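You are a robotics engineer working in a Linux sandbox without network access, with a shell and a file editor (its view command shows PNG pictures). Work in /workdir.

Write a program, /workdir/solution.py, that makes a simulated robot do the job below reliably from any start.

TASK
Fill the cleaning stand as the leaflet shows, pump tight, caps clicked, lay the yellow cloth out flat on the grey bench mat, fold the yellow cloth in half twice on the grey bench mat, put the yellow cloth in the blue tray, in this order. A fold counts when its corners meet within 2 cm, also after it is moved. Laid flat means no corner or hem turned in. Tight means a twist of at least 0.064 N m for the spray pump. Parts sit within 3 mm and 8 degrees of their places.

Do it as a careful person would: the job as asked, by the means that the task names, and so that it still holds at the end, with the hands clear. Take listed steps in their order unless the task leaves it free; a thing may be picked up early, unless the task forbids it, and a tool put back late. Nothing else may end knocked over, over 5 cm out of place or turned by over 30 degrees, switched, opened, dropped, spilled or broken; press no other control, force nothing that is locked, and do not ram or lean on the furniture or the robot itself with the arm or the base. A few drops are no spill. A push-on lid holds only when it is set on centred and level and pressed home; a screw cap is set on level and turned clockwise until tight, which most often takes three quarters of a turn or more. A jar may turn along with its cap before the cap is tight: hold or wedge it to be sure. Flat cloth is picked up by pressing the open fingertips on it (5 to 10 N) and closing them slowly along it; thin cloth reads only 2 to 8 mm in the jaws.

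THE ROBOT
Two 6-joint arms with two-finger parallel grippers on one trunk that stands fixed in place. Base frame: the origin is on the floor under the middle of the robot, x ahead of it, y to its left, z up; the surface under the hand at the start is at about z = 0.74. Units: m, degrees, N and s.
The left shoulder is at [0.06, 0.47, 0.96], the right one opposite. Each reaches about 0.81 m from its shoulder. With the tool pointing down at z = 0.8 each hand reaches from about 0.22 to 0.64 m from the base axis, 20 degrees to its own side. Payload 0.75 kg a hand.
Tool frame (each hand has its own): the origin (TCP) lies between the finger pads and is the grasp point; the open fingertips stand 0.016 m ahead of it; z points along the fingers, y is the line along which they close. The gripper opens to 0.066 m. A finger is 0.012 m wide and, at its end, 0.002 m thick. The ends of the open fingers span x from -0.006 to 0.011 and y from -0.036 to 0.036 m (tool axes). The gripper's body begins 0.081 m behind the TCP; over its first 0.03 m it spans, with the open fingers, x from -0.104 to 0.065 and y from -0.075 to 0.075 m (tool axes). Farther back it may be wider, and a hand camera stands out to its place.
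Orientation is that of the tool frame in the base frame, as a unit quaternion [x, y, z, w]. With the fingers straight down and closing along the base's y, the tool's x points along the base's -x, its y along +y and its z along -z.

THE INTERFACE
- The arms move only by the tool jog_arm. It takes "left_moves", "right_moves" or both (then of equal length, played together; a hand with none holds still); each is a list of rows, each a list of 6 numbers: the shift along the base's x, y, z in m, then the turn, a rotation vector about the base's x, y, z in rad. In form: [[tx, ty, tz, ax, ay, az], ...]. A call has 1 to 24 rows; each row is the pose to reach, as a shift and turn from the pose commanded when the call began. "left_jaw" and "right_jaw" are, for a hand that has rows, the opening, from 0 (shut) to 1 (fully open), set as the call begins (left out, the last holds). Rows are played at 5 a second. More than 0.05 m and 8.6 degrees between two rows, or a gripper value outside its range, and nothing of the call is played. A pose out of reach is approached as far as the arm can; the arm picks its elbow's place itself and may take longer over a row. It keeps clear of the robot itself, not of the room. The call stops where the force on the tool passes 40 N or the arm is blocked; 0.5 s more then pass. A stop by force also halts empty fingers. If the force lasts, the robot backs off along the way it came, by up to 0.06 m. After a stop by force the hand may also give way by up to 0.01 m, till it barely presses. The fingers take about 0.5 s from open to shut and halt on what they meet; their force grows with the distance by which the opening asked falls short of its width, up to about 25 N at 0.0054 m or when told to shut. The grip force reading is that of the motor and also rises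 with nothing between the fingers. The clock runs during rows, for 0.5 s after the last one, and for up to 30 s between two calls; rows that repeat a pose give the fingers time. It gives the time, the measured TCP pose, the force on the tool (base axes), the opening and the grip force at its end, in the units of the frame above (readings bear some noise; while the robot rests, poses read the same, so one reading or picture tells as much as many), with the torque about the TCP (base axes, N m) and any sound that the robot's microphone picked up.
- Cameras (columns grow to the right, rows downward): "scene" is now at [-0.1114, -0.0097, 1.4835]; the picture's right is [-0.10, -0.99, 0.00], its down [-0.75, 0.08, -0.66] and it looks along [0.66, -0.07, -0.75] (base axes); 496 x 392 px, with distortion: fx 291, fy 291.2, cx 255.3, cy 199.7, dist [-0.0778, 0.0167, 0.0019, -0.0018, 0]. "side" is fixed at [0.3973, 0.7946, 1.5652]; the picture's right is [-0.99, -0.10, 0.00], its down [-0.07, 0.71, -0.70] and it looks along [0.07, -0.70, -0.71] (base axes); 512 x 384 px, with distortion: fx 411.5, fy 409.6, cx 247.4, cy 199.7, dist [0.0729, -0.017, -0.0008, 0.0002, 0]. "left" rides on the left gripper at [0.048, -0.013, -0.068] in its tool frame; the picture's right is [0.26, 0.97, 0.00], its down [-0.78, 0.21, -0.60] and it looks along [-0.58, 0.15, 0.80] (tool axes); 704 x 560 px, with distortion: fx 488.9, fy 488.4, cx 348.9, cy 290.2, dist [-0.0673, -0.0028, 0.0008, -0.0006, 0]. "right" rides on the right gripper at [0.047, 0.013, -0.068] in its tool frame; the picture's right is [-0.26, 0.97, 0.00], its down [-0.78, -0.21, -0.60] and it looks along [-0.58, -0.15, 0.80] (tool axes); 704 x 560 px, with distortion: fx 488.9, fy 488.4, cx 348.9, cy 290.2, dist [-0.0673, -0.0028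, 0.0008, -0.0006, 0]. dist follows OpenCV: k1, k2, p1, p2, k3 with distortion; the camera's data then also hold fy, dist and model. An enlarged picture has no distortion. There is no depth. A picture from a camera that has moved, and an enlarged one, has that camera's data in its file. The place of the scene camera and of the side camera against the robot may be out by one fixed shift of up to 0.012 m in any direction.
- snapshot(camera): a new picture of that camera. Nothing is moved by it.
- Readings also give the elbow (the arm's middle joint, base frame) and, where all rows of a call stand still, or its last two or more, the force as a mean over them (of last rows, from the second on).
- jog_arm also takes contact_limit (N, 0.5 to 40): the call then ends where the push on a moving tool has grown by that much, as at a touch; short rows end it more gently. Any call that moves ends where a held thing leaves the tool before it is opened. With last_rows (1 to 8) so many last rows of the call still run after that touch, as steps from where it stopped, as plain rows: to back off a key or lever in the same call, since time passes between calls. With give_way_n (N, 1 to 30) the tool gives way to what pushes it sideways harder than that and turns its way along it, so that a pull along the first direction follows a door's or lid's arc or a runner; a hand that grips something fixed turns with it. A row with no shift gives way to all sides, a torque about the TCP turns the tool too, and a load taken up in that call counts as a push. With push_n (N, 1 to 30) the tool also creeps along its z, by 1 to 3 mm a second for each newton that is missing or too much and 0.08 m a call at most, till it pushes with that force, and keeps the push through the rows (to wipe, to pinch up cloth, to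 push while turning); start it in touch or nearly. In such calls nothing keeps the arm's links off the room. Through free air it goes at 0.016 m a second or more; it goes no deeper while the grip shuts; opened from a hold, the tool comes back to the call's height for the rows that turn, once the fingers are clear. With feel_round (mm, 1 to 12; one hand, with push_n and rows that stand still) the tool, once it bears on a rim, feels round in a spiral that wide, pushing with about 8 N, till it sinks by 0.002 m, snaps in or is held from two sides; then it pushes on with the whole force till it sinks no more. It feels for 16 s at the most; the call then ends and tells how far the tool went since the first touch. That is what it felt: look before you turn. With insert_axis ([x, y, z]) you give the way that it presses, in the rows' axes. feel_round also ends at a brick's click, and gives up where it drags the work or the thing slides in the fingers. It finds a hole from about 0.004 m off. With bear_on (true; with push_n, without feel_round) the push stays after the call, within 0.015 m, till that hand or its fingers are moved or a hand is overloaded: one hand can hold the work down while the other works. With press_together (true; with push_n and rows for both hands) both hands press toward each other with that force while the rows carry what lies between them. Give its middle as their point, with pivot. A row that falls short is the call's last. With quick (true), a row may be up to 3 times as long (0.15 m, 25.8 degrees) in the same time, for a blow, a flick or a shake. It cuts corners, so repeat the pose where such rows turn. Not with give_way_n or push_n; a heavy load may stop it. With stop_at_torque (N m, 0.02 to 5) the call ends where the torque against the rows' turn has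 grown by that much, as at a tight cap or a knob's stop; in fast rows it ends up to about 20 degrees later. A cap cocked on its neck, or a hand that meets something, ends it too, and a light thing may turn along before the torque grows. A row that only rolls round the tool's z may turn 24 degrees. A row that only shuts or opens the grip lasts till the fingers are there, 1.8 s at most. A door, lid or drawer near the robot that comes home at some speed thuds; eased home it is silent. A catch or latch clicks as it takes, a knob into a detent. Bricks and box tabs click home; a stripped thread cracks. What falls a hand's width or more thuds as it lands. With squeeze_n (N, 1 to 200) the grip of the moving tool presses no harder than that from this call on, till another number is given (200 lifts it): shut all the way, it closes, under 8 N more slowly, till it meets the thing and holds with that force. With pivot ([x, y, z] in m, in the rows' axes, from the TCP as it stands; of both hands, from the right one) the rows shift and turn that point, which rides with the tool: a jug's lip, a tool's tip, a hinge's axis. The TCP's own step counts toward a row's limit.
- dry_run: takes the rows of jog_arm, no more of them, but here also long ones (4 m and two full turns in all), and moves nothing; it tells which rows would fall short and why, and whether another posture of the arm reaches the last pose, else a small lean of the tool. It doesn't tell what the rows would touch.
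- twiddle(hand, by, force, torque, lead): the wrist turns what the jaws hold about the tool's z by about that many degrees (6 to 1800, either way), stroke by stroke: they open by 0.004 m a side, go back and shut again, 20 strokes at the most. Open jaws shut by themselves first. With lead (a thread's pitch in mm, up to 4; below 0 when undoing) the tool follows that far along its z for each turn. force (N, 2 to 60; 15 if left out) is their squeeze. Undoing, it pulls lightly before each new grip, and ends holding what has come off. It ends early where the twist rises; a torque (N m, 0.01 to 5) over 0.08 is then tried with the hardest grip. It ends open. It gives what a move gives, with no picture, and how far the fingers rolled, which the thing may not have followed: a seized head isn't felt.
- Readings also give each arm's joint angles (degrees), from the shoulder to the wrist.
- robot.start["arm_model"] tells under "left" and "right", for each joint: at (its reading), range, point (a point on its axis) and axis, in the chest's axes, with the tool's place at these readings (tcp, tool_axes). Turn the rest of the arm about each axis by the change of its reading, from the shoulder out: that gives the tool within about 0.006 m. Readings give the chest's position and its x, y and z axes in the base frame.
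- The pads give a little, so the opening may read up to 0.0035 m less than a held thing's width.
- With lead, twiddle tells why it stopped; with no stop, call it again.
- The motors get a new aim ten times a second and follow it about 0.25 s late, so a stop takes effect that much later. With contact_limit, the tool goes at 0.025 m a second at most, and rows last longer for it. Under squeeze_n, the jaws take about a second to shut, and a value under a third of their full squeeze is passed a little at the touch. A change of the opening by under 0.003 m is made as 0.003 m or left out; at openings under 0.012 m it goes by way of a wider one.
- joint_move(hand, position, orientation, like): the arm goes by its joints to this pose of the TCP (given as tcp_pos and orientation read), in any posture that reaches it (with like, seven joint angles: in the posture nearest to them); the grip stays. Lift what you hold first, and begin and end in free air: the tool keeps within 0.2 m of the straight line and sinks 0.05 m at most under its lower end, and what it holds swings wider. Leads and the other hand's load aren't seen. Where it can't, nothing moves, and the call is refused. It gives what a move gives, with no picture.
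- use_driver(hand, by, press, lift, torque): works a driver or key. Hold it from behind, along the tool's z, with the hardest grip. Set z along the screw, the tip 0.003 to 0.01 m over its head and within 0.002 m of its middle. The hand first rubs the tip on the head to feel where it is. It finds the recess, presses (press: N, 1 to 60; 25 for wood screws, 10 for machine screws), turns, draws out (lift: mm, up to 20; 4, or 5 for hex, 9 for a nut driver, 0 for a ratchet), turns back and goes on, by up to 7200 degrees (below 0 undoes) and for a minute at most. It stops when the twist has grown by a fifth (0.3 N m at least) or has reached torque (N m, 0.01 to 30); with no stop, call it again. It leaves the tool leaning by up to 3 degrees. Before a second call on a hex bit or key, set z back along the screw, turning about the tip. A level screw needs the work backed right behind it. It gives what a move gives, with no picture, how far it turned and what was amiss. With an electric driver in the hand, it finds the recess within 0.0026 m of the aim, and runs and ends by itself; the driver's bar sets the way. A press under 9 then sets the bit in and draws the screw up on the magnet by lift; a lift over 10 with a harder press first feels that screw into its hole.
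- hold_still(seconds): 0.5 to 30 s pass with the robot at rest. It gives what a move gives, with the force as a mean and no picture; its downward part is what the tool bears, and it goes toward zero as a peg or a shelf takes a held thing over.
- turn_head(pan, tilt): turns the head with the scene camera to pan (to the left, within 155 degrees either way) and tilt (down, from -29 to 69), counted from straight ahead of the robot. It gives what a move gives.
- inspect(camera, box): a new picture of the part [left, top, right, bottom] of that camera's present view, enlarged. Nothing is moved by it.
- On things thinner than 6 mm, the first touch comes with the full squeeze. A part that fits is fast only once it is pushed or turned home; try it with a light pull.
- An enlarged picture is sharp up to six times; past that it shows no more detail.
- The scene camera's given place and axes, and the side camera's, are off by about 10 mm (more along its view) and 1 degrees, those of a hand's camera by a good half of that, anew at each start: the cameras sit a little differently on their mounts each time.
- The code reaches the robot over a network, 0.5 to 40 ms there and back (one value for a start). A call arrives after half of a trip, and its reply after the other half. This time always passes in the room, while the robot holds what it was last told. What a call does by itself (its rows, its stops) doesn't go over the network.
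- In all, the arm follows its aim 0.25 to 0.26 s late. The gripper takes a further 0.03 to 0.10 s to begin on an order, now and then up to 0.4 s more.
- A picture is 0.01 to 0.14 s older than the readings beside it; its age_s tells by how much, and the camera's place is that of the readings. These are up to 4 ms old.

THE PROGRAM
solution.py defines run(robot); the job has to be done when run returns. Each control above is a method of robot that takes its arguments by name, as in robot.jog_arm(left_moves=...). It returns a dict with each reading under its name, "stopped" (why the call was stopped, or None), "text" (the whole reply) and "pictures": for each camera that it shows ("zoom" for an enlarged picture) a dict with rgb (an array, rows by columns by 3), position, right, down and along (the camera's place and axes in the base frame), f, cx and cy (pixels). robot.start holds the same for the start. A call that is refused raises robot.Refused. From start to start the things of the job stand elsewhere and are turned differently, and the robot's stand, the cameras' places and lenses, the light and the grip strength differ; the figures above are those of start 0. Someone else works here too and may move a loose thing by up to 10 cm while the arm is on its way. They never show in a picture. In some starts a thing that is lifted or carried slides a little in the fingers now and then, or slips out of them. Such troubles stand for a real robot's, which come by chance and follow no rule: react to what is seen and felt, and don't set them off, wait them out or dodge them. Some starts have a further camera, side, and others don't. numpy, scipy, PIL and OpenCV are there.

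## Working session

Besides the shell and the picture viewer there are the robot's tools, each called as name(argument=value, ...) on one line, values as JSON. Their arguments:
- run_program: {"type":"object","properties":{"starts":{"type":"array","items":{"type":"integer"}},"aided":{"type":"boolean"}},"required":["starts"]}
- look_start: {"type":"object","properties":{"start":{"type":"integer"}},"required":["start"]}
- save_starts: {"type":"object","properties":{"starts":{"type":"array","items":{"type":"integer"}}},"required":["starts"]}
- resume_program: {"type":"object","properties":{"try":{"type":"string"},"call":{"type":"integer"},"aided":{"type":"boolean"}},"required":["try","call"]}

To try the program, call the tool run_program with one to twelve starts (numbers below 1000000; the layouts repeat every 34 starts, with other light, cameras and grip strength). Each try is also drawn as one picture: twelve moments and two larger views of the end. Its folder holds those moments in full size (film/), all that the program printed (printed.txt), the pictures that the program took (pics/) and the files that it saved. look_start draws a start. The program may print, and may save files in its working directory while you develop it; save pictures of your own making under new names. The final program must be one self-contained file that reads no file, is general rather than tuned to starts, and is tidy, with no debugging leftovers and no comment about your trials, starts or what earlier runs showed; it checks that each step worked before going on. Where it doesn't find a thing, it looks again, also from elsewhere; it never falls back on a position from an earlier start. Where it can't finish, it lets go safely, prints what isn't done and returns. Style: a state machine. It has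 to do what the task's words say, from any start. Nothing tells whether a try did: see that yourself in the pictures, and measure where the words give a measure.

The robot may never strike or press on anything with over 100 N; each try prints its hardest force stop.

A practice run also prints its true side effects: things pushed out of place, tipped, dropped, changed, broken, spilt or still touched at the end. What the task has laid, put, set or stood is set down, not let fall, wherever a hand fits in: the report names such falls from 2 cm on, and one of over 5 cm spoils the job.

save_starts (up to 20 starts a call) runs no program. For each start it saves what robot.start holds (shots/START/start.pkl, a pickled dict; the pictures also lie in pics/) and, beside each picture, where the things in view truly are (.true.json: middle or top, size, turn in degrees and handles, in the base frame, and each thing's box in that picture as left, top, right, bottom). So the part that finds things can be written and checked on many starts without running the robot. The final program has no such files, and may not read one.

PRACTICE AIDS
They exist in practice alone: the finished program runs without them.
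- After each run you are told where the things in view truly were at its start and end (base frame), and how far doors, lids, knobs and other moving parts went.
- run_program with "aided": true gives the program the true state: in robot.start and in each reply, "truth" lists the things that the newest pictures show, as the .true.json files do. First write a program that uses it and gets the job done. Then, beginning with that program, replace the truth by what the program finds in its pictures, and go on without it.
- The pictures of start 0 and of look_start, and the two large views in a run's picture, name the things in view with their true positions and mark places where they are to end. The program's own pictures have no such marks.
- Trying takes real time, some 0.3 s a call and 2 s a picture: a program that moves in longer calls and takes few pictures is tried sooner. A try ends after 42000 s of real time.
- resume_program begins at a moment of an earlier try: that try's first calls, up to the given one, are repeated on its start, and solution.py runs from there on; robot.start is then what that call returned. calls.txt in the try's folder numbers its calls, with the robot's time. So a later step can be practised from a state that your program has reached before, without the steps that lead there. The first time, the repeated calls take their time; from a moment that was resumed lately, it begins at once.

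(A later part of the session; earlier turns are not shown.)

```bash
cd /workdir/runs; for s in 3 19 33; do echo "=== $s"; sed -n '9,200p' 010_start$s/notes.txt | cut -c1-170 | head -75; done
```

```text
=== 3
[25 27s] missing set()
[25 27s] PLAN spray bottle left True cost 3 tilt [0, 0]
[27 31s]   hover spray bottle 0.8808510638297873 0.79165274 [ 0.56 -0.35  0.09]
[28 33s]   at [ 1.43 -0.24  0.66]
[29 36s]   width 32.0 33.6
[33 40s]   sight 0.7925311203319502 0.9678217821782178 [-0.4  -1.04 -0.5 ] [0.11 1.07 0.12]
[33 40s]   in hand 0.8740157480314961 [-0.68 -0.13  1.08] 0.1979239177883088
[34 43s]   caught [-0.08  0.55 -2.66]
[35 44s]   in [1.27 0.44 0.94]
[39 49s]   mounted spray bottle 0.9109792284866469 [0.59 0.26 2.24] 0.2110440384537729
[39 49s]   TRUTH ([0.549, 0.257, 0.786], 0, -96.0, [0.745, 0.827]) None
[39 49s] PLAN spray pump left False cost 74 tilt [16, 4]
[41 66s]   hover spray pump 0.8564814814814815 1.0 [ 0.34  0.28 -0.43]
[42 68s]   at [0.52 0.76 0.56]
[43 70s]   width 21.3 22.4
[46 73s]   in hand 0.7887323943661971 [-0.35  0.24  1.75] 0.6476800386421103
[50 78s] PLAN spray pump left True cost 28 tilt [40, 54]
[53 86s]   hover spray pump 0.6956521739130435 1.0 [ 0.48 -2.79 -1.38]
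[54 88s]   at [-0.04 -0.53  1.07]
[55 90s]   width 21.3 22.4
[60 100s]   base 0.6353591160220995
[60 100s]   sight 0.7323943661971831 0.8130081300813008 [ 0.13 -0.1   0.02] [-1.09  0.58 -0.92]
[60 100s]   in hand 0.8181818181818182 [1.38 0.45 4.95] 3.4733703890462446
[61 103s]   caught [ 0.53 -0.58 -1.8 ]
[62 106s]   in [-0.57  0.54 -1.86]
[66 110s]   mounted spray pump 0.8961038961038961 [-0.11  1.11 -2.95] 0.21706825349501882
[66 110s]   TRUTH ([0.549, 0.257, 0.809], 0, -123.0, [0.765, 0.853]) ([0.549, 0.257, 0.786], 0, -95.0, [0.745, 0.827])
[66 110s] VARIANT press,wedge,squeeze 10 5 15
[66 110s] STROKE 328 lean 7.016709298534876e-15 [ -23.44   54.01   56.17   -0.     69.82 -159.44] [-23.51  54.    56.18   0.    69.82 160.49]
[69 121s]   hover spray pump 0.832258064516129 0.6704884 [-1.68  0.24  0.12]
[70 123s]   at [-0.8   0.75 -3.06]
[71 125s]   width 21.3 22.4
[72 126s]   pressed p [540.21 262.08 837.2 ] err [-3.8   2.74  0.8 ] [-0.18 -0.5   0.18] lag [-0.08 -1.62 -0.02 -0.05  0.45  0.12] F [7.2, -2.7, 0.2] T [-0.21, -0.39, -0.
[74 128s]   turn 24 lag 0.57 Tz 0.08 F [-3.3, 3.0, 8.1] pump -145.0 bottle -95.0 rel -50.0 z [0.765, 0.855] tilt 4 4 err [-3.23  3.54  0.5 ]
[76 129s]   turn 48 lag 0.17 Tz 0.02 F [-7.4, 3.4, 8.7] pump -169.0 bottle -95.0 rel -74.0 z [0.765, 0.854] tilt 3 3 err [-1.93  3.64 -0.08]
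[78 131s]   turn 72 lag 0.58 Tz 0.03 F [11.1, -4.3, 11.9] pump 167.0 bottle -95.0 rel -98.0 z [0.764, 0.854] tilt 3 3 err [-1.88  2.84 -0.42]
[80 132s]   turn 96 lag 0.36 Tz 0.05 F [1.0, 0.2, 9.0] pump 143.0 bottle -94.0 rel -123.0 z [0.764, 0.854] tilt 4 5 err [-3.24  2.82 -0.93]
[82 134s]   turn 120 lag 0.63 Tz 0.01 F [0.6, -0.1, 7.2] pump 118.0 bottle -94.0 rel -148.0 z [0.764, 0.854] tilt 5 5 err [-3.67  2.28 -0.96]
[84 136s]   turn 144 lag 0.42 Tz 0.02 F [-8.4, 4.3, 5.7] pump 94.0 bottle -94.0 rel -172.0 z [0.764, 0.854] tilt 5 5 err [-3.53  2.34 -1.8 ]
[86 137s]   turn 168 lag 0.56 Tz 0.13 F [10.8, -4.1, 9.2] pump 70.0 bottle -94.0 rel 164.0 z [0.764, 0.854] tilt 5 5 err [-3.43  1.87 -2.06]
[88 139s]   turn 192 lag 0.22 Tz 0.05 F [5.8, -2.2, -0.3] pump 47.0 bottle -93.0 rel 140.0 z [0.764, 0.853] tilt 5 5 err [-3.58  2.32 -1.89]
[90 141s]   turn 216 lag 0.68 Tz 0.07 F [10.6, -3.2, 0.4] pump 23.0 bottle -93.0 rel 116.0 z [0.763, 0.853] tilt 4 5 err [-3.09  3.   -2.19]
[92 142s]   turn 240 lag 0.36 Tz 0.02 F [12.6, -5.4, -0.1] pump -1.0 bottle -92.0 rel 91.0 z [0.763, 0.853] tilt 5 5 err [-3.41  3.34 -1.94]
[94 144s]   turn 264 lag 0.67 Tz 0.03 F [17.0, -5.5, 0.5] pump -25.0 bottle -93.0 rel 68.0 z [0.763, 0.853] tilt 5 5 err [-3.55  3.27 -2.  ]
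[96 145s]   turn 288 lag 0.39 Tz 0.01 F [18.2, -7.7, 0.2] pump -50.0 bottle -93.0 rel 43.0 z [0.763, 0.853] tilt 5 5 err [-4.43  2.7  -2.15]
[98 147s]   turn 312 lag 0.71 Tz 0.05 F [2.8, -1.1, -0.6] pump -74.0 bottle -92.0 rel 18.0 z [0.763, 0.853] tilt 5 5 err [-4.72  2.4  -2.36]
[100 148s]   turn 336 lag 0.54 Tz 0.05 F [12.7, -5.1, 0.5] pump -82.0 bottle -92.0 rel 10.0 z [0.763, 0.853] tilt 5 5 err [-4.86  2.34 -2.17]
[103 153s] STROKE 328 lean 7.016709298534876e-15 [ -23.52   53.75   56.63   -0.     69.62 -159.52] [-23.6   53.75  56.63   0.    69.62 160.4 ]
[107 167s]   hover spray pump 0.8627450980392157 0.6510215 [-0.54  0.3  -1.29]
[108 169s]   at [1.31 1.46 0.47]
[109 171s]   width 21.4 22.4
[110 172s]   pressed p [539.32 261.81 834.54] err [-5.29  2.69 -0.54] [-0.1  -0.34  0.02] lag [-0.01 -1.58 -0.38 -0.05  0.59  0.03] F [18.9, -8.9, 0.6] T [0.12, 0.14, 0.0
[112 173s]   turn 24 lag 0.45 Tz 0.02 F [-10.2, 5.9, 6.6] pump -106.0 bottle -92.0 rel -14.0 z [0.762, 0.852] tilt 3 3 err [-3.74  2.92 -1.03]
[114 175s]   turn 48 lag 0.57 Tz 0.07 F [-3.2, 2.7, 6.9] pump -130.0 bottle -92.0 rel -38.0 z [0.762, 0.851] tilt 3 3 err [-3.53  2.9  -1.58]
[116 177s]   turn 72 lag 0.30 Tz -0.03 F [7.1, -2.8, 0.1] pump -156.0 bottle -91.0 rel -65.0 z [0.762, 0.852] tilt 4 4 err [-4.15  2.24 -1.44]
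[118 178s]   turn 96 lag 0.37 Tz 0.04 F [10.8, -3.8, -1.0] pump 180.0 bottle -92.0 rel -88.0 z [0.762, 0.852] tilt 5 5 err [-4.8   2.15 -1.22]
[120 180s]   turn 120 lag 0.37 Tz 0.07 F [3.7, -1.0, -0.7] pump 155.0 bottle -91.0 rel -114.0 z [0.762, 0.852] tilt 5 5 err [-4.84  2.24 -1.18]
[122 182s]   turn 144 lag 0.50 Tz -0.01 F [-5.9, 2.9, -5.3] pump 130.0 bottle -91.0 rel -139.0 z [0.762, 0.852] tilt 6 6 err [-5.21  2.36 -0.57]
[124 183s]   turn 168 lag 0.65 Tz 0.1 F [-3.0, 2.9, -1.4] pump 106.0 bottle -90.0 rel -164.0 z [0.762, 0.852] tilt 6 6 err [-4.98  2.54 -0.6 ]
[126 185s]   turn 192 lag 0.62 Tz 0.06 F [13.9, -5.3, 0.3] pump 82.0 bottle -90.0 rel 172.0 z [0.762, 0.853] tilt 6 6 err [-4.1   3.3   0.06]
[128 187s]   turn 216 lag 0.48 Tz 0.04 F [1.7, 0.4, -0.6] pump 58.0 bottle -90.0 rel 148.0 z [0.762, 0.853] tilt 5 5 err [-3.74  3.98  0.06]
[130 188s]   turn 240 lag 0.48 Tz 0.07 F [10.3, -4.3, -0.6] pump 34.0 bottle -90.0 rel 124.0 z [0.763, 0.852] tilt 5 5 err [-3.04  3.86  0.32]
[132 190s]   turn 264 lag 0.36 Tz 0.04 F [20.5, -9.6, -0.5] pump 8.0 bottle -90.0 rel 98.0 z [0.76, 0.85] tilt 4 4 err [-4.07  2.47 -2.22]
[134 191s]   turn 288 lag 0.50 Tz 0.03 F [-0.4, 0.5, 0.1] pump -17.0 bottle -94.0 rel 77.0 z [0.761, 0.85] tilt 4 4 err [-5.13  1.09 -1.87]
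[136 193s]   turn 312 lag 0.92 Tz 0.06 F [15.3, -7.0, -0.1] pump -42.0 bottle -99.0 rel 57.0 z [0.761, 0.851] tilt 4 4 err [-4.88  1.4  -1.53]
[138 194s]   turn 336 lag 0.55 Tz -0.02 F [8.3, -3.2, 0.1] pump -50.0 bottle -99.0 rel 49.0 z [0.761, 0.85] tilt 4 4 err [-4.62  2.48 -2.06]
[143 199s]   mounted spray pump 0.7046979865771812 [-0.31  0.28 -6.33] 0.25996476393074214
[143 199s] TROUBLE the spray pump does not sit right
[150 210s] PLAN spray pump left True cost 12 tilt [0, 0]
[152 214s]   hover spray pump 0.8562091503267973 0.566291 [ 0.28  0.13 -0.75]
[153 216s]   at [ 0.74 -0.06  1.55]
[154 218s]   width 23.599999999999998 22.4
[158 222s]   base 0.20153061224489796
[158 222s]   sight 0.32 0.2613065326633166 [-2.03  0.08 -0.06] [-2.16 -0.8  -1.86]
[158 222s]   in hand 0.3985714285714286 [-33.57   0.    -8.32] 24.95337026467822
=== 19
[25 28s] missing set()
[25 28s] PLAN spray bottle left True cost 3 tilt [0, 0]
[27 36s]   hover spray bottle 0.9110169491525424 0.47306204 [-0.72  0.4   0.67]
[28 38s]   at [0.1  0.19 0.78]
[29 40s]   width 32.7 33.6
[33 46s]   sight 0.6631578947368421 0.9493333333333334 [ 1.14  0.44 -0.44] [-0.67 -0.52 -0.59]
[33 46s]   in hand 0.8884462151394422 [-1.04 -0.06  0.33] 0.0942193835997896
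[34 49s]   caught [-1.34 -0.73 -2.56]
[35 50s]   in [-0.13 -1.2   1.63]
[39 54s]   mounted spray bottle 0.8736559139784946 [-0.68 -0.82  1.28] 0.4441618542289593
[39 54s]   TRUTH ([0.549, 0.257, 0.786], 0, 137.0, [0.745, 0.827]) None
[39 54s] PLAN spray pump left False cost 47 tilt [2, 4]
[41 61s]   hover spray pump 0.8170212765957446 1.0 [0.75 0.11 0.83]
[42 64s]   at [-0.57  0.81  0.53]
[43 65s]   width 20.9 22.4
[46 71s]   in hand 0.6906474820143885 [ 0.09 -0.45 -0.16] 0.5723574074852212
[50 77s] PLAN spray pump left True cost 29 tilt [41, 54]
[52 80s]   hover spray pump 0.7401960784313726 1.0 [ 0.33  0.07 -2.34]
[53 82s]   at [-0.33 -0.59  1.64]
[54 84s]   width 20.9 22.4
[58 90s]   base 0.9045226130653267
[58 90s]   sight 0.0 0.9045226130653267 [0. 0. 0.] [ 0. -0.  0.]
[58 90s]   in hand 0.8688524590163934 [1.05 0.33 2.53] 2.442856088582056
[59 92s]   caught [-0.42  0.03 -1.38]
[60 96s]   in [-1.04 -1.09  2.83]
[64 100s]   mounted spray pump 0.8682432432432432 [-0.54 -0.16 -0.95] 0.5746953106291429
[64 100s]   TRUTH ([0.549, 0.257, 0.809], 0, 62.0, [0.765, 0.853]) ([0.549, 0.257, 0.786], 0, 141.0, [0.745, 0.827])
[64 100s] VARIANT press,wedge,squeeze 5 8 25
[64 100s] STROKE 328 lean 7.016709298534876e-15 [ -23.53   55.49   53.19   -0.     71.32 -159.53] [-23.61  55.49  53.19   0.    71.32 160.39]
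[66 104s]   hover spray pump 0.9025974025974026 0.6515203 [-1.02  1.13 -0.58]
[67 106s]   at [-0.58  0.32 -2.04]
[68 108s]   width 20.9 22.4
[69 109s]   pressed p [546.93 258.41 837.31] err [-4.15  2.01  0.72] [-0.26 -0.89 -0.19] lag [ 0.05 -2.33  0.39 -0.13  0.55 -0.09] F [28.0, -11.7, -0.1] T [0.02, 0.35, 0.
[71 110s]   turn 24 lag 0.40 Tz 0.1 F [13.2, -5.2, -3.3] pump 38.0 bottle 142.0 rel -104.0 z [0.765, 0.855] tilt 4 4 err [-3.77  2.64  0.8 ]
[73 112s]   turn 48 lag 0.42 Tz 0.1 F [9.2, -3.9, -6.1] pump 14.0 bottle 142.0 rel -128.0 z [0.765, 0.855] tilt 4 4 err [-3.84  3.22  0.97]
[75 114s]   turn 72 lag 0.23 Tz 0.02 F [-11.4, 6.0, 2.0] pump -10.0 bottle 142.0 rel -152.0 z [0.764, 0.854] tilt 4 4 err [-3.08  2.62  0.82]
[77 116s]   turn 96 lag 0.62 Tz 0.06 F [-8.9, 5.0, 0.8] pump -35.0 bottle 142.0 rel -177.0 z [0.764, 0.854] tilt 4 4 err [-3.23  2.57  0.61]
[79 117s]   turn 120 lag 0.38 Tz 0.04 F [11.1, -4.3, 5.0] pump -59.0 bottle 143.0 rel 158.0 z [0.764, 0.854] tilt 4 4 err [-3.22  2.56  0.5 ]
[81 119s]   turn 144 lag 0.35 Tz 0.06 F [12.5, -4.7, 4.7] pump -83.0 bottle 143.0 rel 134.0 z [0.764, 0.854] tilt 4 4 err [-3.1   2.65 -0.04]
[83 121s]   turn 168 lag 0.50 Tz 0.06 F [4.1, -0.6, 3.5] pump -107.0 bottle 143.0 rel 110.0 z [0.764, 0.854] tilt 4 4 err [-3.35  2.65 -0.35]
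[85 122s]   turn 192 lag 0.17 Tz 0.02 F [8.2, -3.1, 4.8] pump -131.0 bottle 143.0 rel 86.0 z [0.764, 0.853] tilt 4 4 err [-3.24  2.85 -0.57]
[87 124s]   turn 216 lag 0.64 Tz 0.08 F [18.9, -8.9, -0.9] pump -154.0 bottle 143.0 rel 63.0 z [0.763, 0.853] tilt 4 4 err [-3.45  2.83 -0.73]
[89 126s]   turn 240 lag 0.41 Tz 0.05 F [18.3, -8.1, -2.4] pump -179.0 bottle 143.0 rel 38.0 z [0.763, 0.853] tilt 4 4 err [-3.6   2.95 -0.58]
[91 128s]   turn 264 lag 0.50 Tz 0.01 F [18.4, -8.6, -0.3] pump 157.0 bottle 143.0 rel 14.0 z [0.763, 0.853] tilt 4 4 err [-3.76  2.81 -0.79]
[93 129s]   turn 288 lag 0.53 Tz 0.03 F [21.8, -9.4, -0.6] pump 132.0 bottle 143.0 rel -11.0 z [0.763, 0.853] tilt 4 4 err [-4.15  2.73 -1.03]
[95 131s]   turn 312 lag 0.38 Tz 0.08 F [20.1, -8.4, -1.7] pump 108.0 bottle 144.0 rel -36.0 z [0.763, 0.853] tilt 4 4 err [-4.13  2.67 -1.1 ]
[97 132s]   turn 336 lag 0.39 Tz 0.03 F [24.0, -10.3, -1.2] pump 100.0 bottle 144.0 rel -44.0 z [0.763, 0.853] tilt 4 4 err [-4.49  2.75 -0.9 ]
[100 137s] STROKE 328 lean 7.016709298534876e-15 [ -23.51   55.38   53.52   -0.     71.1  -159.51] [-23.58  55.38  53.53   0.    71.1  160.42]
[104 150s]   hover spray pump 0.8947368421052632 0.6568332 [-0.16  0.   -1.21]
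[105 152s]   at [-0.8   0.71 -4.64]
[106 154s]   width 21.3 22.4
[107 155s]   pressed p [547.83 259.07 840.71] err [-3.86  3.24  5.34] [-0.29 -0.99 -0.02] lag [-0.01 -1.85  0.44 -0.14  0.13 -0.06] F [21.2, -9.5, 1.5] T [0.21, 0.13, 0.0
[109 156s]   turn 24 lag 0.57 Tz 0.04 F [-8.0, 3.6, 8.6] pump 76.0 bottle 145.0 rel -69.0 z [0.762, 0.852] tilt 4 4 err [-4.41  3.18  5.09]
[111 158s]   turn 48 lag 0.39 Tz -0.02 F [-14.1, 6.3, 6.2] pump 51.0 bottle 144.0 rel -93.0 z [0.762, 0.852] tilt 4 4 err [-4.43  2.66  4.56]
[113 160s]   turn 72 lag 0.22 Tz 0.06 F [-0.3, 0.1, 9.8] pump 27.0 bottle 144.0 rel -117.0 z [0.762, 0.852] tilt 4 4 err [-4.26  2.94  4.03]
[115 162s]   turn 96 lag 0.27 Tz 0.06 F [-11.8, 5.2, 6.9] pump 3.0 bottle 144.0 rel -141.0 z [0.761, 0.851] tilt 4 4 err [-4.49  2.89  4.02]
[117 163s]   turn 120 lag 0.47 Tz 0.08 F [5.7, -1.2, 11.6] pump -22.0 bottle 145.0 rel -167.0 z [0.761, 0.851] tilt 4 4 err [-4.7   2.88  3.55]
[119 165s]   turn 144 lag 0.44 Tz 0.08 F [-2.9, 0.8, 7.7] pump -46.0 bottle 145.0 rel 169.0 z [0.761, 0.851] tilt 4 4 err [-4.71  3.27  3.58]
[121 166s]   turn 168 lag 0.18 Tz 0.06 F [-1.5, 0.8, 8.8] pump -71.0 bottle 145.0 rel 144.0 z [0.761, 0.851] tilt 4 4 err [-4.66  3.5   3.02]
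[123 168s]   turn 192 lag 0.63 Tz 0.1 F [13.2, -6.3, 12.6] pump -95.0 bottle 145.0 rel 120.0 z [0.761, 0.851] tilt 4 4 err [-4.68  3.65  2.48]
[125 170s]   turn 216 lag 0.39 Tz 0.03 F [6.5, -3.6, 10.2] pump -120.0 bottle 145.0 rel 95.0 z [0.761, 0.85] tilt 4 4 err [-4.4   3.91  2.04]
[127 171s]   turn 240 lag 0.58 Tz 0.06 F [7.6, -2.8, 11.7] pump -144.0 bottle 145.0 rel 71.0 z [0.76, 0.85] tilt 4 4 err [-4.07  3.91  1.62]
[129 173s]   turn 264 lag 0.58 Tz 0.08 F [6.7, -1.9, 8.6] pump -169.0 bottle 145.0 rel 46.0 z [0.76, 0.85] tilt 4 4 err [-3.75  3.65  1.54]
[131 174s]   turn 288 lag 0.21 Tz 0.02 F [17.1, -6.7, 12.2] pump 166.0 bottle 145.0 rel 21.0 z [0.76, 0.85] tilt 4 4 err [-3.79  2.62  0.88]
[133 176s]   turn 312 lag 0.37 Tz 0.06 F [9.8, -3.7, 8.6] pump 142.0 bottle 145.0 rel -3.0 z [0.76, 0.849] tilt 4 4 err [-4.11  2.25  0.55]
[135 178s]   turn 336 lag 0.57 Tz 0.07 F [13.2, -6.4, 7.5] pump 133.0 bottle 145.0 rel -12.0 z [0.76, 0.849] tilt 4 4 err [-4.13  2.62  0.33]
[140 182s]   mounted spray pump 0.8378378378378378 [-0.44 -0.08 -5.84] 0.5233758098067682
[140 182s] TROUBLE the spray pump does not sit right
[147 192s] PLAN spray pump left True cost 11 tilt [1, 0]
[149 197s]   hover spray pump 0.8758169934640523 0.5 [-0.14  0.19 -0.66]
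[150 199s]   at [1.14 0.58 1.69]
[151 201s]   width 24.299999999999997 22.4
[155 204s]   base 0.15721649484536082
[155 204s]   sight 0.42424242424242425 0.24623115577889448 [-2.57  0.17  0.02] [-1.12 -1.83 -1.03]
[155 204s]   in hand 0.340080971659919 [-1.63  0.18  0.93] 0.16808048434438352
=== 33
[25 27s] missing set()
[25 27s] PLAN spray bottle left True cost 0 tilt [0, 0]
[27 35s]   hover spray bottle 0.8396624472573839 0.55684394 [-0.6   0.12  0.74]
[28 37s]   at [-1.38  1.46  0.42]
[29 39s]   width 32.300000000000004 33.6
[33 42s]   sight 0.753968253968254 0.8978622327790974 [-0.53 -0.34  0.45] [-0.38 -0.33 -0.32]
[33 42s]   in hand 0.9163636363636364 [-0.45  0.29  0.13] 0.165457912261233
[34 44s]   caught [-0.54  0.87 -2.5 ]
[35 45s]   in [0.64 0.61 0.46]
[39 48s]   mounted spray bottle 0.7784090909090909 [-0.79  0.39  1.6 ] 0.4748313326548842
[39 48s]   TRUTH ([0.55, 0.357, 0.786], 0, -156.0, [0.745, 0.827]) None
[39 48s] PLAN spray pump left False cost 60 tilt [5, 4]
[41 53s]   hover spray pump 0.40384615384615385 1.0 [ 0.07 10.15  0.06]
[42 55s]   < jog_arm stopped in row 5 (left hand): the force on the tool passed its limit at 40 N (the readings are from after the stop); the commanded pose is now the me
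[42 55s] TROUBLE the move was stopped: stopped in row 5 (left hand): the force on the tool passed its limit at 40 N (the readings are from after the stop); the commanded 
[43 59s]   < jog_arm  | stops so far: 1, the hardest at 40 N
[44 60s]   < joint_move  | stops so far: 1, the hardest at 40 N
[45 63s]   < jog_arm  | stops so far: 1, the hardest at 40 N
[48 63s] PLAN spray pump left False cost 87 tilt [16, 4]
[49 82s]   < jog_arm  | stops so far: 1, the hardest at 40 N
[50 82s]   hover spray pump 0.7633136094674556 1.0 [ 0.7   2.61 -0.99]
[51 84s]   < jog_arm  | stops so far: 1, the hardest at 40 N
[51 84s]   at [-1.24  0.25 -0.54]
[52 86s]   < jog_arm  | stops so far: 1, the hardest at 40 N
[52 86s]   width 11.6 13.2
[53 87s]   < jog_arm  | stops so far: 1, the hardest at 40 N
[54 93s]   < jog_arm  | stops so far: 1, the hardest at 40 N
[55 96s]   < jog_arm  | stops so far: 1, the hardest at 40 N
[56 96s]   in hand 0.8429752066115702 [-0.23  1.53  4.79] 3.2633253539295763
[57 98s]   < jog_arm  | stops so far: 1, the hardest at 40 N
[58 100s]   < jog_arm  | stops so far: 1, the hardest at 40 N
[59 102s]   < jog_arm  | stops so far: 1, the hardest at 40 N
[60 102s] PLAN spray pump left True cost 27 tilt [42, 54]
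[61 108s]   < jog_arm  | stops so far: 1, the hardest at 40 N
[62 110s]   < jog_arm  | stops so far: 1, the hardest at 40 N
[63 110s]   hover spray pump 0.7751196172248804 0.992219 [-0.18 -3.12 -0.68]
[64 112s]   < jog_arm  | stops so far: 1, the hardest at 40 N
[64 112s]   at [0.76 0.74 1.77]
[65 113s]   < jog_arm  | stops so far: 1, the hardest at 40 N
[65 113s]   width 21.5 22.4
[66 115s]   < jog_arm  | stops so far: 1, the hardest at 40 N
[67 121s]   < jog_arm  | stops so far: 1, the hardest at 40 N
[68 123s]   < jog_arm  | stops so far: 1, the hardest at 40 N
[70 123s]   base 0.8526011560693642
[70 123s]   sight 0.8431372549019608 0.9306930693069307 [-0.02  0.17  0.06] [ 0.11 -0.84  0.08]
[70 123s]   in hand 0.8164285714285714 [ -5.42  -0.08 -10.38] 9.432193522416283
[71 126s]   < jog_arm  | stops so far: 1, the hardest at 40 N
[71 126s]   caught [-0.5   0.72 -1.58]
[72 129s]   < jog_arm  | stops so far: 1, the hardest at 40 N
[72 129s]   in [-0.34 -0.02 -1.43]
[73 130s]   < jog_arm  | stops so far: 1, the hardest at 40 N
[74 132s]   < jog_arm  | stops so far: 1, the hardest at 40 N
[76 132s]   mounted spray pump 0.8556701030927835 [-0.32 -0.88 -1.42] 0.2383361581534059
[76 132s]   TRUTH ([0.549, 0.357, 0.809], 0, 26.0, [0.765, 0.853]) ([0.549, 0.357, 0.786], 0, -156.0, [0.745, 0.827])
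[76 132s] VARIANT press,wedge,squeeze 10 5 15
[76 132s] STROKE 336 lean 7.016709298534876e-15 [ -13.09   47.99   66.63   -0.     65.39 -165.09] [-13.15  47.99  66.62   0.    65.39 162.85]
[77 138s]   < jog_arm  | stops so far: 1, the hardest at 40 N
[78 139s]   < joint_move  | stops so far: 1, the hardest at 40 N
[79 139s]   hover spray pump 0.8157894736842105 0.54757005 [-0.38  0.4  -0.54]
[80 141s]   < jog_arm  | stops so far: 1, the hardest at 40 N
[80 141s]   at [0.25 1.04 2.25]
[81 143s]   < jog_arm  | stops so far: 1, the hardest at 40 N
[81 143s]   width 21.5 22.4
[82 144s]   < jog_arm  | stops so far: 1, the hardest at 40 N
[82 144s]   pressed p [541.77 358.3  835.81] err [-5.1   1.28 -3.41] [ 0.04  0.13 -0.14] lag [ 0.   -2.22  0.35  0.03  0.21 -0.12] F [18.5, -3.8, -0.3] T [0.2, 0.21, -0.0
[83 146s]   < jog_arm  | stops so far: 1, the hardest at 40 N
[84 146s]   turn 24 lag 0.39 Tz 0.08 F [19.3, -3.6, -2.5] pump 2.0 bottle -156.0 rel 158.0 z [0.765, 0.855] tilt 4 4 err [-5.31  2.03 -3.41]
[85 148s]   < jog_arm  | stops so far: 1, the hardest at 40 N
[86 148s]   turn 48 lag 0.42 Tz 0.06 F [-2.9, 0.8, -9.8] pump -22.0 bottle -156.0 rel 134.0 z [0.765, 0.855] tilt 4 4 err [-5.43  1.98 -3.06]
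[87 149s]   < jog_arm  | stops so far: 1, the hardest at 40 N
[88 149s]   turn 72 lag 0.53 Tz 0.06 F [7.6, -1.6, -8.6] pump -46.0 bottle -156.0 rel 110.0 z [0.765, 0.855] tilt 4 4 err [-5.26  1.89 -2.32]
[89 151s]   < jog_arm  | stops so far: 1, the hardest at 40 N
[90 151s]   turn 96 lag 0.42 Tz -0.01 F [-7.0, 1.4, -10.4] pump -71.0 bottle -156.0 rel 85.0 z [0.765, 0.855] tilt 4 4 err [-5.26  1.8  -1.6 ]
[91 152s]   < jog_arm  | stops so far: 1, the hardest at 40 N
[92 152s]   turn 120 lag 0.29 Tz 0.02 F [-6.8, 1.7, -10.5] pump -96.0 bottle -156.0 rel 60.0 z [0.765, 0.855] tilt 4 4 err [-4.98  1.3  -0.75]
```

```bash
cd /workdir/runs; echo "=== 8"; tail -12 010_start8/notes.txt | cut -c1-220; echo "=== 25"; sed -n '9,200p' 010_start25/notes.txt | grep -v "  turn" | cut -c1-200 | head -90
```

```text
=== 8
  File "solution.py", line 1969, in exp
    if name not in b.mounted: mount(c,b,F,name)
                              ~~~~~^^^^^^^^^^^^
  File "solution.py", line 1934, in mount
    tr,direct=F.plan(name)
              ~~~~~~^^^^^^
  File "solution.py", line 1667, in plan
    start, end = self.bench.things[name].pose, seat_of(name, self.bench.things[MOUNTS[name][0]])
                 ~~~~~~~~~~~~~~~~~^^^^^^
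KeyError: 'spray pump'

[40 56s] END wall 886 cpu 66
=== 25
[25 27s] missing set()
[25 27s] PLAN spray bottle left True cost 37 tilt [30, 30]
[27 37s]   hover spray bottle 0.9330543933054394 0.5155436 [0.17 1.59 1.02]
[28 39s]   at [-0.5  -1.81  2.35]
[29 41s]   width 32.4 33.6
[33 45s]   sight 0.9523809523809523 0.9698492462311558 [ 0.07 -0.62  0.25] [-0.37 -0.15 -0.32]
[33 45s]   in hand 0.9102564102564102 [ 0.04 -0.02  0.69] 0.4948621795481522
[34 48s]   caught [ 0.08  0.43 -2.97]
[35 49s]   in [ 1.21 -0.65  1.31]
[39 53s]   mounted spray bottle 0.8222222222222222 [ 0.14 -0.22  2.01] 0.1898869710426392
[39 53s]   TRUTH ([0.549, 0.107, 0.786], 0, -56.0, [0.745, 0.827]) None
[39 53s] PLAN spray pump right False cost 63 tilt [14, 16]
[42 64s]   hover spray pump 0.8803418803418803 1.0 [ 0.11  0.07 -1.44]
[43 66s]   at [-0.34  0.67  1.92]
[44 68s]   width 21.4 22.4
[47 74s]   in hand 0.8130081300813008 [-0.31  0.25  0.8 ] 0.9408732377854346
[51 80s] PLAN spray pump left True cost 28 tilt [46, 46]
[54 92s]   < REFUSED joint_move it found no way there; nothing moved
[54 92s] TROUBLE joint_move was refused: it found no way there; nothing moved
[60 100s] PLAN spray pump left True cost 28 tilt [46, 46]
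[62 106s]   < joint_move stopped (left hand): the arm was blocked (hand on the robot's body); the commanded pose is now the measured one | stops so far: 1 / stopped (left hand): the arm was blocked (h
[62 106s] TROUBLE the left hand falls short
[63 110s]   < jog_arm  | stops so far: 1
[64 111s]   < joint_move  | stops so far: 1
[65 115s]   < jog_arm  | stops so far: 1
[68 115s] PLAN spray pump left True cost 28 tilt [46, 46]
[69 120s]   < jog_arm  | stops so far: 1
[69 120s]   < REFUSED joint_move it found no way there; nothing moved
[69 120s] TROUBLE joint_move was refused: it found no way there; nothing moved
[70 123s]   < jog_arm  | stops so far: 1
[71 125s]   < joint_move  | stops so far: 1
[72 128s]   < jog_arm  | stops so far: 1
[75 128s] PLAN blue cap left True cost 1 tilt [0, 0]
[76 132s]   < jog_arm  | stops so far: 1
[77 132s]   hover blue cap 0.8991596638655462 0.0042481497 [ 0.2   0.52 -0.11]
[78 135s]   < jog_arm  | stops so far: 1
[78 135s]   at [-1.69  0.88  0.55]
[79 137s]   < jog_arm  | stops so far: 1
[79 137s]   width 21.1 22.0
[80 138s]   < jog_arm  | stops so far: 1
[81 142s]   < jog_arm  | stops so far: 1
[83 142s]   base 0.5469798657718121
[83 142s]   sight 0.7602339181286549 0.7737226277372263 [ 0.71  0.26 -0.06] [-0.77 -1.51 -0.71]
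[83 142s]   in hand 0.8623853211009175 [-1.09  0.01 -0.34] 0.10125522701715126
[84 146s]   < jog_arm  | stops so far: 1
[84 146s]   caught [-0.23 -0.36  0.59]
[85 147s]   < jog_arm  | stops so far: 1
[85 147s]   in [ 1.88 -5.45 10.11]
[86 148s]   < jog_arm  | stops so far: 1
[88 148s]   base 0.5291970802919708
[88 148s]   sight 0.7243589743589743 0.7603305785123967 [ 0.77  0.21 -0.17] [-0.89 -1.9  -0.83]
[88 148s]   in hand 0.8918918918918919 [ 0.5   0.07 -0.75] 0.8245636171413367
[89 151s]   < jog_arm  | stops so far: 1
[89 151s]   caught [-0.38  1.03  0.54]
[90 152s]   < jog_arm  | stops so far: 1
[90 152s]   in [ 1.65 -4.42 10.65]
[91 154s]   < jog_arm  | stops so far: 1
[93 154s]   base 0.5584415584415584
[93 154s]   sight 0.75 0.7878787878787878 [ 0.53  0.13 -0.12] [-0.66 -2.07 -0.65]
[93 154s]   in hand 0.8962264150943396 [ 0.    0.04 -0.08] 0.48401941599964576
[94 156s]   < jog_arm  | stops so far: 1
[94 156s]   caught [ 0.29 -0.83  0.73]
[95 157s]   < jog_arm  | stops so far: 1
[95 157s]   in [ 2.47 -5.46  9.71]
[96 159s]   < jog_arm  | stops so far: 1
[98 159s]   base 0.5527272727272727
[98 159s]   sight 0.7267080745341615 0.7876106194690266 [ 0.39  0.04 -0.2 ] [-0.64 -2.37 -0.65]
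[98 159s]   in hand 0.8541666666666666 [ 0.83  0.03 -1.78] 3.3390647512690146
[99 161s]   < jog_arm  | stops so far: 1
[99 161s]   caught [-0.38 -1.6   1.79]
[100 162s]   < jog_arm  | stops so far: 1
[100 162s]   in [ 1.21 -6.04 11.22]
[101 164s]   < jog_arm  | stops so far: 1
[103 164s]   base 0.5019607843137255
[103 164s]   sight 0.5988372093023255 0.6904761904761905 [ 0.08  0.07 -0.19] [-0.33 -2.46 -0.39]
[103 164s]   in hand 0.8602150537634409 [ 0.42 -0.02 -0.2 ] 1.482518718624452
[104 166s]   < jog_arm  | stops so far: 1
[104 166s]   caught [-0.44 -1.9   1.18]
[105 167s]   < jog_arm  | stops so far: 1
[105 167s]   in [ 1.4  -6.05 10.95]
[106 169s]   < jog_arm  | stops so far: 1
[108 169s]   base 0.5662650602409639
[108 169s]   sight 0.6416184971098265 0.6666666666666666 [-0.08  0.06 -0.01] [-0.22 -2.64 -0.31]
[108 169s]   in hand 0.8555555555555555 [0.01 0.02 0.12] 0.5386760279158785
[109 172s]   < jog_arm  | stops so far: 1
[109 172s]   caught [ 1.04  0.96 -1.07]
[110 173s]   < jog_arm  | stops so far: 1
[110 173s]   in [ 2.52 -2.23  8.91]
[111 174s]   < jog_arm  | stops so far: 1
[111 174s] TROUBLE the blue cap does not go into its place
```

```bash
cd /workdir/runs; for s in 0 10 5 29 19 33; do echo "=== $s"; grep -v "  turn\|stops so far" 010_start$s/notes.txt | grep "press\|CLICK\|mounted\|TROUBLE\|heard\|END\|caught\|  in \[" | cut -c1-150 | tail -n +7| awk '{printf "%s; ", $0} END {print ""}' | sed 's/\[[0-9]* [0-9]*s\]//g; s/  */ /g; s/\(\.[0-9][0-9]\)[0-9]*/\1/g'; done
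```

```text
=== 0
 VARIANT press,wedge,squeeze 20 0 20; pressed p [601.5 312.27 836. ] err [-0.65 -0.53 -1.57] [ 0.09 0.02 -0.22] lag [ 0.11 -1.33 -0.45 0.16 0.09 -0.09] F [-5.3, 0.2, -0.3] ; pressed p [601.56 312.81 835.88] err [-0.94 0.64 -0.91] [ 0.2 0.02 -0.23] lag [ 0.04 -1.14 0.23 0.05 0.11 -0.14] F [22.9, -4.7, 7.0]; mounted spray pump 0.80 [-0.23 0.1 -4.26] 0.86; caught [-0.5 -0.12 -1.58]; in [ 0.42 -0.41 1.18]; < jog_arm | heard: snap; press 6 [611.27 310.24 852.09] [17.3, -5.4, 16.3]; CLICK True; mounted blue cap 0.90 [ 0.01 0.02 -0.28] 0.49; caught [-1.03 0.05 -1.55]; in [-0.29 0.24 0.45]; mounted dust brush 0.90 [ 0.18 -0.48 -0.15] 0.48; caught [-0.56 -0.48 -0.72]; in [-0.38 -0.45 -0.68]; mounted swab tube 0.75 [ 0.35 -0.23 -1.04] 0.36; caught [-0.17 0. 1.03]; in [ 0.31 -0.6 0.25]; press 6 [605.03 220.87 831.32] [-0.2, 0.5, 11.8]; press 12 [604.91 221.4 831.29] [12.7, -5.3, 15.5]; < jog_arm | heard: snap; press 18 [604.67 221.35 830.51] [-13.8, 4.9, 14.6]; CLICK True; mounted green cap 0.86 [ 0.06 -0.56 1.05] 0.87; caught [-0.43 0.74 -2.63]; in [ 0.7 0.99 -0.93]; mounted dust blower 0.92 [-1.3 -0.32 1.01] 0.25; END wall 1667 cpu 74; 
=== 10
 VARIANT press,wedge,squeeze 10 0 15; pressed p [549.79 161.45 833.73] err [-1.21 1.14 -5.28] [0.33 0.63 0.21] lag [-0. 0.02 -0.42 0.03 0.1 -0.15] F [-18.6, 11.4, 2.7] T ; pressed p [550.13 160.43 832.94] err [-1.23 0.4 -5.78] [ 0.31 0.22 -0.17] lag [ 0.13 -2.44 -0.19 -0.19 0.39 0.01] F [15.3, -10.1, -3.; mounted spray pump 0.75 [ 0.73 -0.39 -1.12] 0.46; caught [-0.86 0.73 -2.67]; in [ 1.15 -0.32 2.49]; press 6 [553.18 157.43 855.63] [4.7, -3.7, 13.8]; press 12 [552.82 157.6 855.28] [-0.6, 1.1, 15.8]; press 18 [552.57 157.84 854.95] [11.8, -6.8, 21.4]; press 24 [550.81 159.21 849.56] [-3.8, 3.1, 16.5]; press 30 [551.18 158.95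 849.69] [1.9, -0.5, 19.8]; CLICK False; mounted blue cap 0.72 [-0.16 0.08 2.44] 0.37; caught [-0.83 -0.45 -3.19]; in [ 0.25 -1.07 1.58]; mounted dust brush 0.92 [0.14 0.02 0.2 ] 0.36; caught [-0.61 0.3 -1.82]; in [ 0.16 -0.78 -0.38]; mounted swab tube 0.82 [ 0.03 -0.85 -1.89] 0.56; caught [ 0.86 -0.07 2.42]; in [ 0.91 -0.58 2.57]; press 6 [552.59 70.45 831.88] [-17.1, 11.1, 10.1]; press 12 [552.6 70.55 831.67] [10.0, -5.3, 18.5]; press 18 [552.23 71.3 831.74] [-4.2, 3.2, 17.6]; press 24 [551.9 71.77 829.78] [14.7, -9.3, 22.4]; press 30 [551.35 72.35 829.27] [-5.0, 3.0, 21.9]; CLICK False; mounted green cap 0.72 [-0.14 0.45 2.58] 3.06; caught [ -0.13 -3.14 -10.27]; in [ 0.26 -2.81 -5.84]; mounted dust blower 0.87 [ 0.57 -1. 0.24] 0.46; END wall 1702 cpu 72; 
=== 5
 VARIANT press,wedge,squeeze 5 4 10; pressed p [542.2 309.33 836.56] err [-4.08 1.96 -4.61] [ 0.32 0.38 -0.24] lag [ 0.02 -2.88 0.43 -0.19 -0.12 -0.15] F [17.8, -5.6, -3.6]; pressed p [541.69 309.58 835.69] err [-5.16 2.56 -4.33] [ 0.11 0.33 -0. ] lag [-0.04 -2.55 -0.13 0.01 0.23 -0.39] F [17.9, -5.2, -4.2; mounted spray pump 0.75 [-0.12 -0.55 -2.91] 0.62; caught [-0.95 0.96 -4.09]; in [0.63 0.16 1.17]; press 6 [554.82 303.08 855.55] [9.9, -3.9, 14.0]; press 12 [554.44 303.11 854.54] [0.6, 0.2, 12.5]; press 18 [553.39 303.36 851.76] [4.4, -2.5, 15.1]; press 24 [553.78 303.4 851.11] [16.4, -5.3, 21.1]; press 30 [553.16 303.58 850.98] [7.1, -3.1, 22.1]; CLICK False; mounted blue cap 0.88 [ 0.17 -0.37 0.98] 0.05; caught [-0.94 1.17 -2.62]; in [-0.45 0.9 0.68]; mounted dust brush 0.91 [-0.16 -0.62 0.08] 0.29; caught [-0.36 0.1 -1.08]; in [-0.01 -0.32 -0.43]; mounted swab tube 0.72 [-1.22 -1.06 -3.63] 0.12; caught [ 0.92 -0.61 4.67]; in [ 0.94 -0.6 5.13]; caught [ 1.31 -0.06 4.55]; in [ 1.31 -0.12 5.02]; caught [ 0.9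 -0.53 5.05]; caught [0.67 0.52 4.93]; in [ 2.28 -1.69 5.54]; caught [ 0.51 -0.43 4.91]; in [ 0.72 -0.21 5.31]; caught [ 2.86 0.43 10.11]; TROUBLE the green cap does not go into its place; TROUBLE no grip on the green cap is within reach; TROUBLE no grip on the green cap is within reach; caught [-0.55 0.4 -3.41]; in [-0.69 0.52 0.16]; mounted dust blower 0.91 [0.25 0.1 1.5 ] 0.40; END wall 1845 cpu 83; 
=== 29
 VARIANT press,wedge,squeeze 5 4 10; pressed p [545.11 165.48 835.79] err [-1.89 1.51 -2.41] [-0.05 0.11 -0.14] lag [-0.01 -3.25 1.22 0.1 -0.5 -0.14] F [24.4, -16.3, 0.2]; pressed p [545.04 167.02 835.77] err [-2.53 4.07 -1.65] [-0.29 -0.28 0.42] lag [-0.2 -2.11 -0.86 0.11 0.88 -0.15] F [25.1, -15.2, 0.3; mounted spray pump 0.49 [ 0.5 -0.68 -2.8 ] 1.68; caught [ 1.13 1.23 -0.67]; in [ 1.26 -0.08 1.19]; press 6 [552.25 158.89 856.37] [4.7, -3.2, 13.8]; < jog_arm | heard: snap; press 12 [550.7 159.38 853.56] [15.7, -10.1, 18.4]; CLICK True; mounted blue cap 0.88 [-0.34 0.56 -0.27] 0.25; caught [ 1.15 -3.83 7.81]; caught [-0.76 0. 0.41]; in [-0.79 0.32 0.31]; mounted dust brush 0.95 [-0.28 0.3 0.5 ] 0.15; caught [-0.87 -0.63 -1.09]; in [ 0.18 -2.21 -0.01]; mounted swab tube 0.78 [-0.06 -1.44 -1.42] 0.19; caught [ 1.1 -0.76 1.17]; in [ 0.94 -0.81 2.19]; press 6 [549.22 75.71 831.4 ] [17.5, -12.1, 16.4]; < jog_arm | heard: snap; press 12 [548.41 76.35 830.3 ] [17.9, -11.9, 18.6]; CLICK True; mounted green cap 0.88 [-0.89 0.89 1.39] 0.51; caught [ 0.54 -0.84 -2.84]; in [ 1.18 -0.2 1.42]; mounted dust blower 0.94 [-0.49 -0.64 1.12] 0.23; END wall 1772 cpu 75; 
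=== 19
 VARIANT press,wedge,squeeze 5 8 25; pressed p [546.93 258.41 837.31] err [-4.15 2.01 0.72] [-0.26 -0.89 -0.19] lag [ 0.05 -2.33 0.39 -0.13 0.55 -0.09] F [28.0, -11.7, -0.; pressed p [547.83 259.07 840.71] err [-3.86 3.24 5.34] [-0.29 -0.99 -0.02] lag [-0.01 -1.85 0.44 -0.14 0.13 -0.06] F [21.2, -9.5, 1.5; mounted spray pump 0.83 [-0.44 -0.08 -5.84] 0.52; TROUBLE the spray pump does not sit right; caught [ 0.03 1.24 -2.47]; in [-0.45 1.17 -3.38]; mounted spray pump 0.81 [ 1.15 -0.14 -5.57] 1.03; TROUBLE the spray pump does not sit right; caught [ -8.17 3.72 -22.11]; in [-0.08 -0.7 -4.77]; mounted spray pump 0.12 [ 1.86 -0.42 -0.11] 9.68; TROUBLE the spray pump is not in its place; TROUBLE no grip on the blue cap is within reach; TROUBLE no grip on the blue cap is within reach; TROUBLE no grip on the blue cap is within reach; caught [-0.83 0.49 -2.47]; in [ 0.2 -0.23 1.49]; mounted dust brush 0.94 [-0.31 -0.35 1.26] 0.46; caught [-0.29 -0.84 -0.82]; in [-0.11 -0.83 -0.36]; mounted swab tube 0.80 [-0.28 -0.07 -1.17] 0.71; caught [ 1.12 -0.2 2.07]; in [ 1.58 -0.53 2.5 ]; press 6 [552.95 171.46 828.52] [-7.3, 4.6, 12.7]; press 12 [552.84 171.42 828.59] [14.5, -6.2, 19.1]; press 18 [553.09 171.39 828.09] [13.3, -7.0, 22.2]; press 24 [552.83 171.33 828.2 ] [-4.0, 2.4, 22.1]; < jog_arm | heard: snap; press 30 [552.77 171.82 827.44] [6.2, -3.6, 25.2]; CLICK True; mounted green cap 0.83 [0.64 0.1 0.5 ] 0.38; caught [-0.7 -0.24 -2.85]; in [ 0.14 0.16 -0.5 ]; mounted dust blower 0.93 [-1.07 -0.02 1.03] 0.19; END wall 1901 cpu 91; 
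=== 33
 mounted spray pump 0.85 [-0.32 -0.88 -1.42] 0.23; VARIANT press,wedge,squeeze 10 5 15; pressed p [541.77 358.3 835.81] err [-5.1 1.28 -3.41] [ 0.04 0.13 -0.14] lag [ 0. -2.22 0.35 0.03 0.21 -0.12] F [18.5, -3.8, -0.3; pressed p [542.26 358.44 835.29] err [-4.94 1.82 -3.05] [-0.03 -0.24 -0.13] lag [-0.01 -1.96 -0.06 -0. 0.57 -0.11] F [18.8, -3.6, -1.; mounted spray pump 0.81 [-0.05 -0.46 -5.26] 0.32; TROUBLE the spray pump does not sit right; caught [-1.72 -0.6 -3.09]; in [ 4.88 -1.94 17.56]; caught [-1.16 0.43 -4.32]; in [ 4.53 -1.14 13.53]; caught [-0.56 0.85 -1.48]; in [-1.63 0.36 -3.74]; mounted spray pump 0.24 [ 2.34 1.42 24.72] 8.08; TROUBLE the spray pump is not in its place; caught [ 0.3 -0.7 1.23]; in [ 5.43 -1.49 5.58]; caught [ 2.11 -1.2 0.69]; in [ 3.24 -1.49 3.01]; press 6 [423.95 287.54 775.63] [-0.8, -1.4, 8.8]; press 12 [423.51 287.23 775.18] [1.8, -2.6, 10.0]; press 18 [422.62 288.2 773.79] [1.7, -0.7, 10.3]; press 24 [419.51 290.64 768.97] [1.9, -1.9, 9.8]; press 30 [418.93 291.38 767.88] [0.5, -1.6, 10.9]; CLICK False; mounted blue cap 0.42 [ 7.14 1.84 -6.88] 68.38; TROUBLE the blue cap does not sit right; caught [-1.95 0.4 -2.89]; in [ 0.49 -0.64 -3.06]; press 6 [424.92 282.96 763.17] [3.1, -2.6, 2.6]; press 12 [424.94 282.69 760.99] [2.5, -0.4, 4.0]; press 18 [423.53 282.47 756.86] [-2.8, 1.5, 4.7]; press 24 [423.66 282.47 756.2 ] [2.7, 0.4, 9.9]; press 30 [423.56 282.5 755.57] [0.5, -0.1, 14.3]; CLICK False; mounted blue cap 0.0 [ 6.97 -0.72 -0.46] 93.55; TROUBLE the blue cap is not in its place; caught [-0.81 -0.83 12.6 ]; caught [ 2.18 -2.65 16.86]; caught [ 2.44 -2.42 16.6 ]; caught [-0.97 -1.67 16.34]; caught [-1.81 -1.46 15.3 ]; caught [ 0.08 -1.76 31.94]; TROUBLE the blue cap does not go into its place; caught [-0.01 0.23 -1.26]; in [0.01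 0.38 1.17]; mounted dust brush 0.90 [-0.43 -0. 0.58] 0.38; caught [-0.51 0.67 -1.18]; in [ 0.39 0.04 -0.38]; mounted swab tube 0.80 [ 0. 0.23 -0.94] 0.20; caught [0.36 0.68 1.99]; in [0.48 0.49 1.98]; press 6 [551.15 265.43 831.05] [-14.0, 6.1, 11.1]; press 12 [551.2 265.47 830.98] [3.1, -0.9, 17.2]; press 18 [550.89 265.44 829.06] [7.0, -3.8, 17.5]; press 24 [550.33 265.82 827.88] [2.3, -1.0, 17.7]; press 30 [547.71 268.2 817.78] [8.1, -2.9, 16.9]; CLICK False; mounted green cap 0.83 [-0.63 -0.19 2. ] 0.52; caught [-0.46 0.94 -2.5 ]; in [-0.31 0.2 0.21]; mounted dust blower 0.94 [-0.63 0.13 0.88] 0.28; END wall 2376 cpu 92; 
```

```bash
cd /workdir/dev; head -12 ../runs/010_start8/notes.txt | cut -c1-200; cat > t_a.py <<'EOF'
from dv import *
R=Run('010_start8'); print(R.shots())
b=restored(sorted(__import__('glob').glob('/workdir/runs/010_start8/state/*'))[0])
t=R.T[-1]['spray pump']; print(t)
ims=[]
for n in R.shots():
    if n>25: break
    v=masked(R,n); p=v.project(np.array(t['centre'])[None])[0]
    if v.shows(p[None],10)[0]:
        r=int(0.07/v.pixel_size(np.array(t['centre']))); im=cv2.getRectSubPix(bgr(v),(2*r,2*r),tuple(p)); im=cv2.resize(im,(300,300)); cv2.putText(im,'%d %s'%(n,v.camera),(3,14),0,0.5,(0,0,255)); ims.append(im)
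while len(ims)%5: ims.append(ims[0]*0)
cv2.imwrite('/workdir/out/a.png',np.vstack([np.hstack(ims[i:i+5]) for i in range(0,len(ims),5)]))
R=Run('010_start33'); b=restored('/workdir/runs/010_start33/state/0039.pkl'); v=masked(R,41); im=bgr(v); dots(im,v,b.things['spray pump']); dots(im,v,b.things['stand'],(0,255,0)); cv2.imwrite('/workdir/out/b.png',im)
print(b.things['spray pump'].point(0.044),R.T[41]['spray pump'])
EOF
python3 t_a.py
```

```text
[25 29s] cal [ 1.2  -0.15  0.15 -1.99  0.37 -0.73] [1.18 2.97 6.94] [ 0.01 -0.16 -0.22  1.32 -1.14  0.02] [-1.08 -2.06 -0.45] [ 5.45 -1.97 -7.12] [-0.03  0.26 -0.91]
[25 29s] found dust blower [1.87 0.48 0.65]
[25 29s] found dust brush [0.21 0.67 0.25]
[25 29s] found green cap [0.74 0.79 0.84]
[25 29s] found blue cap [1.5  0.21 0.59]
[25 29s] found spray bottle [2.29 1.92 1.39]
[25 29s] found swab tube [3.02 3.7  0.07]
[25 29s] missing {'spray pump'}
[25 29s] PLAN spray bottle left True cost 6 tilt [0, 0]
[28 41s]   hover spray bottle 0.8340425531914893 0.16665906 [ 0.2  -0.89  0.24]
[29 42s]   at [-0.72  1.46  2.15]
[30 44s]   width 32.4 33.6
[4, 5, 6, 8, 9, 11, 12, 14, 15, 17, 18, 20, 21, 23, 24, 25, 28, 33, 34, 39, 40]
{'name': 'spray pump', 'centre': [0.441, 0.132, 0.753], 'size': [0.022, 0.022, 0.088], 'yaw': -107.0, 'tilt': 94, 'foot_top_z': [0.739, 0.767]}
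[0.49 0.22 0.75] {'name': 'spray pump', 'centre': [0.494, 0.232, 0.753], 'size': [0.022, 0.022, 0.088], 'yaw': -96.0, 'tilt': 94, 'foot_top_z': [0.739, 0.767]}
```

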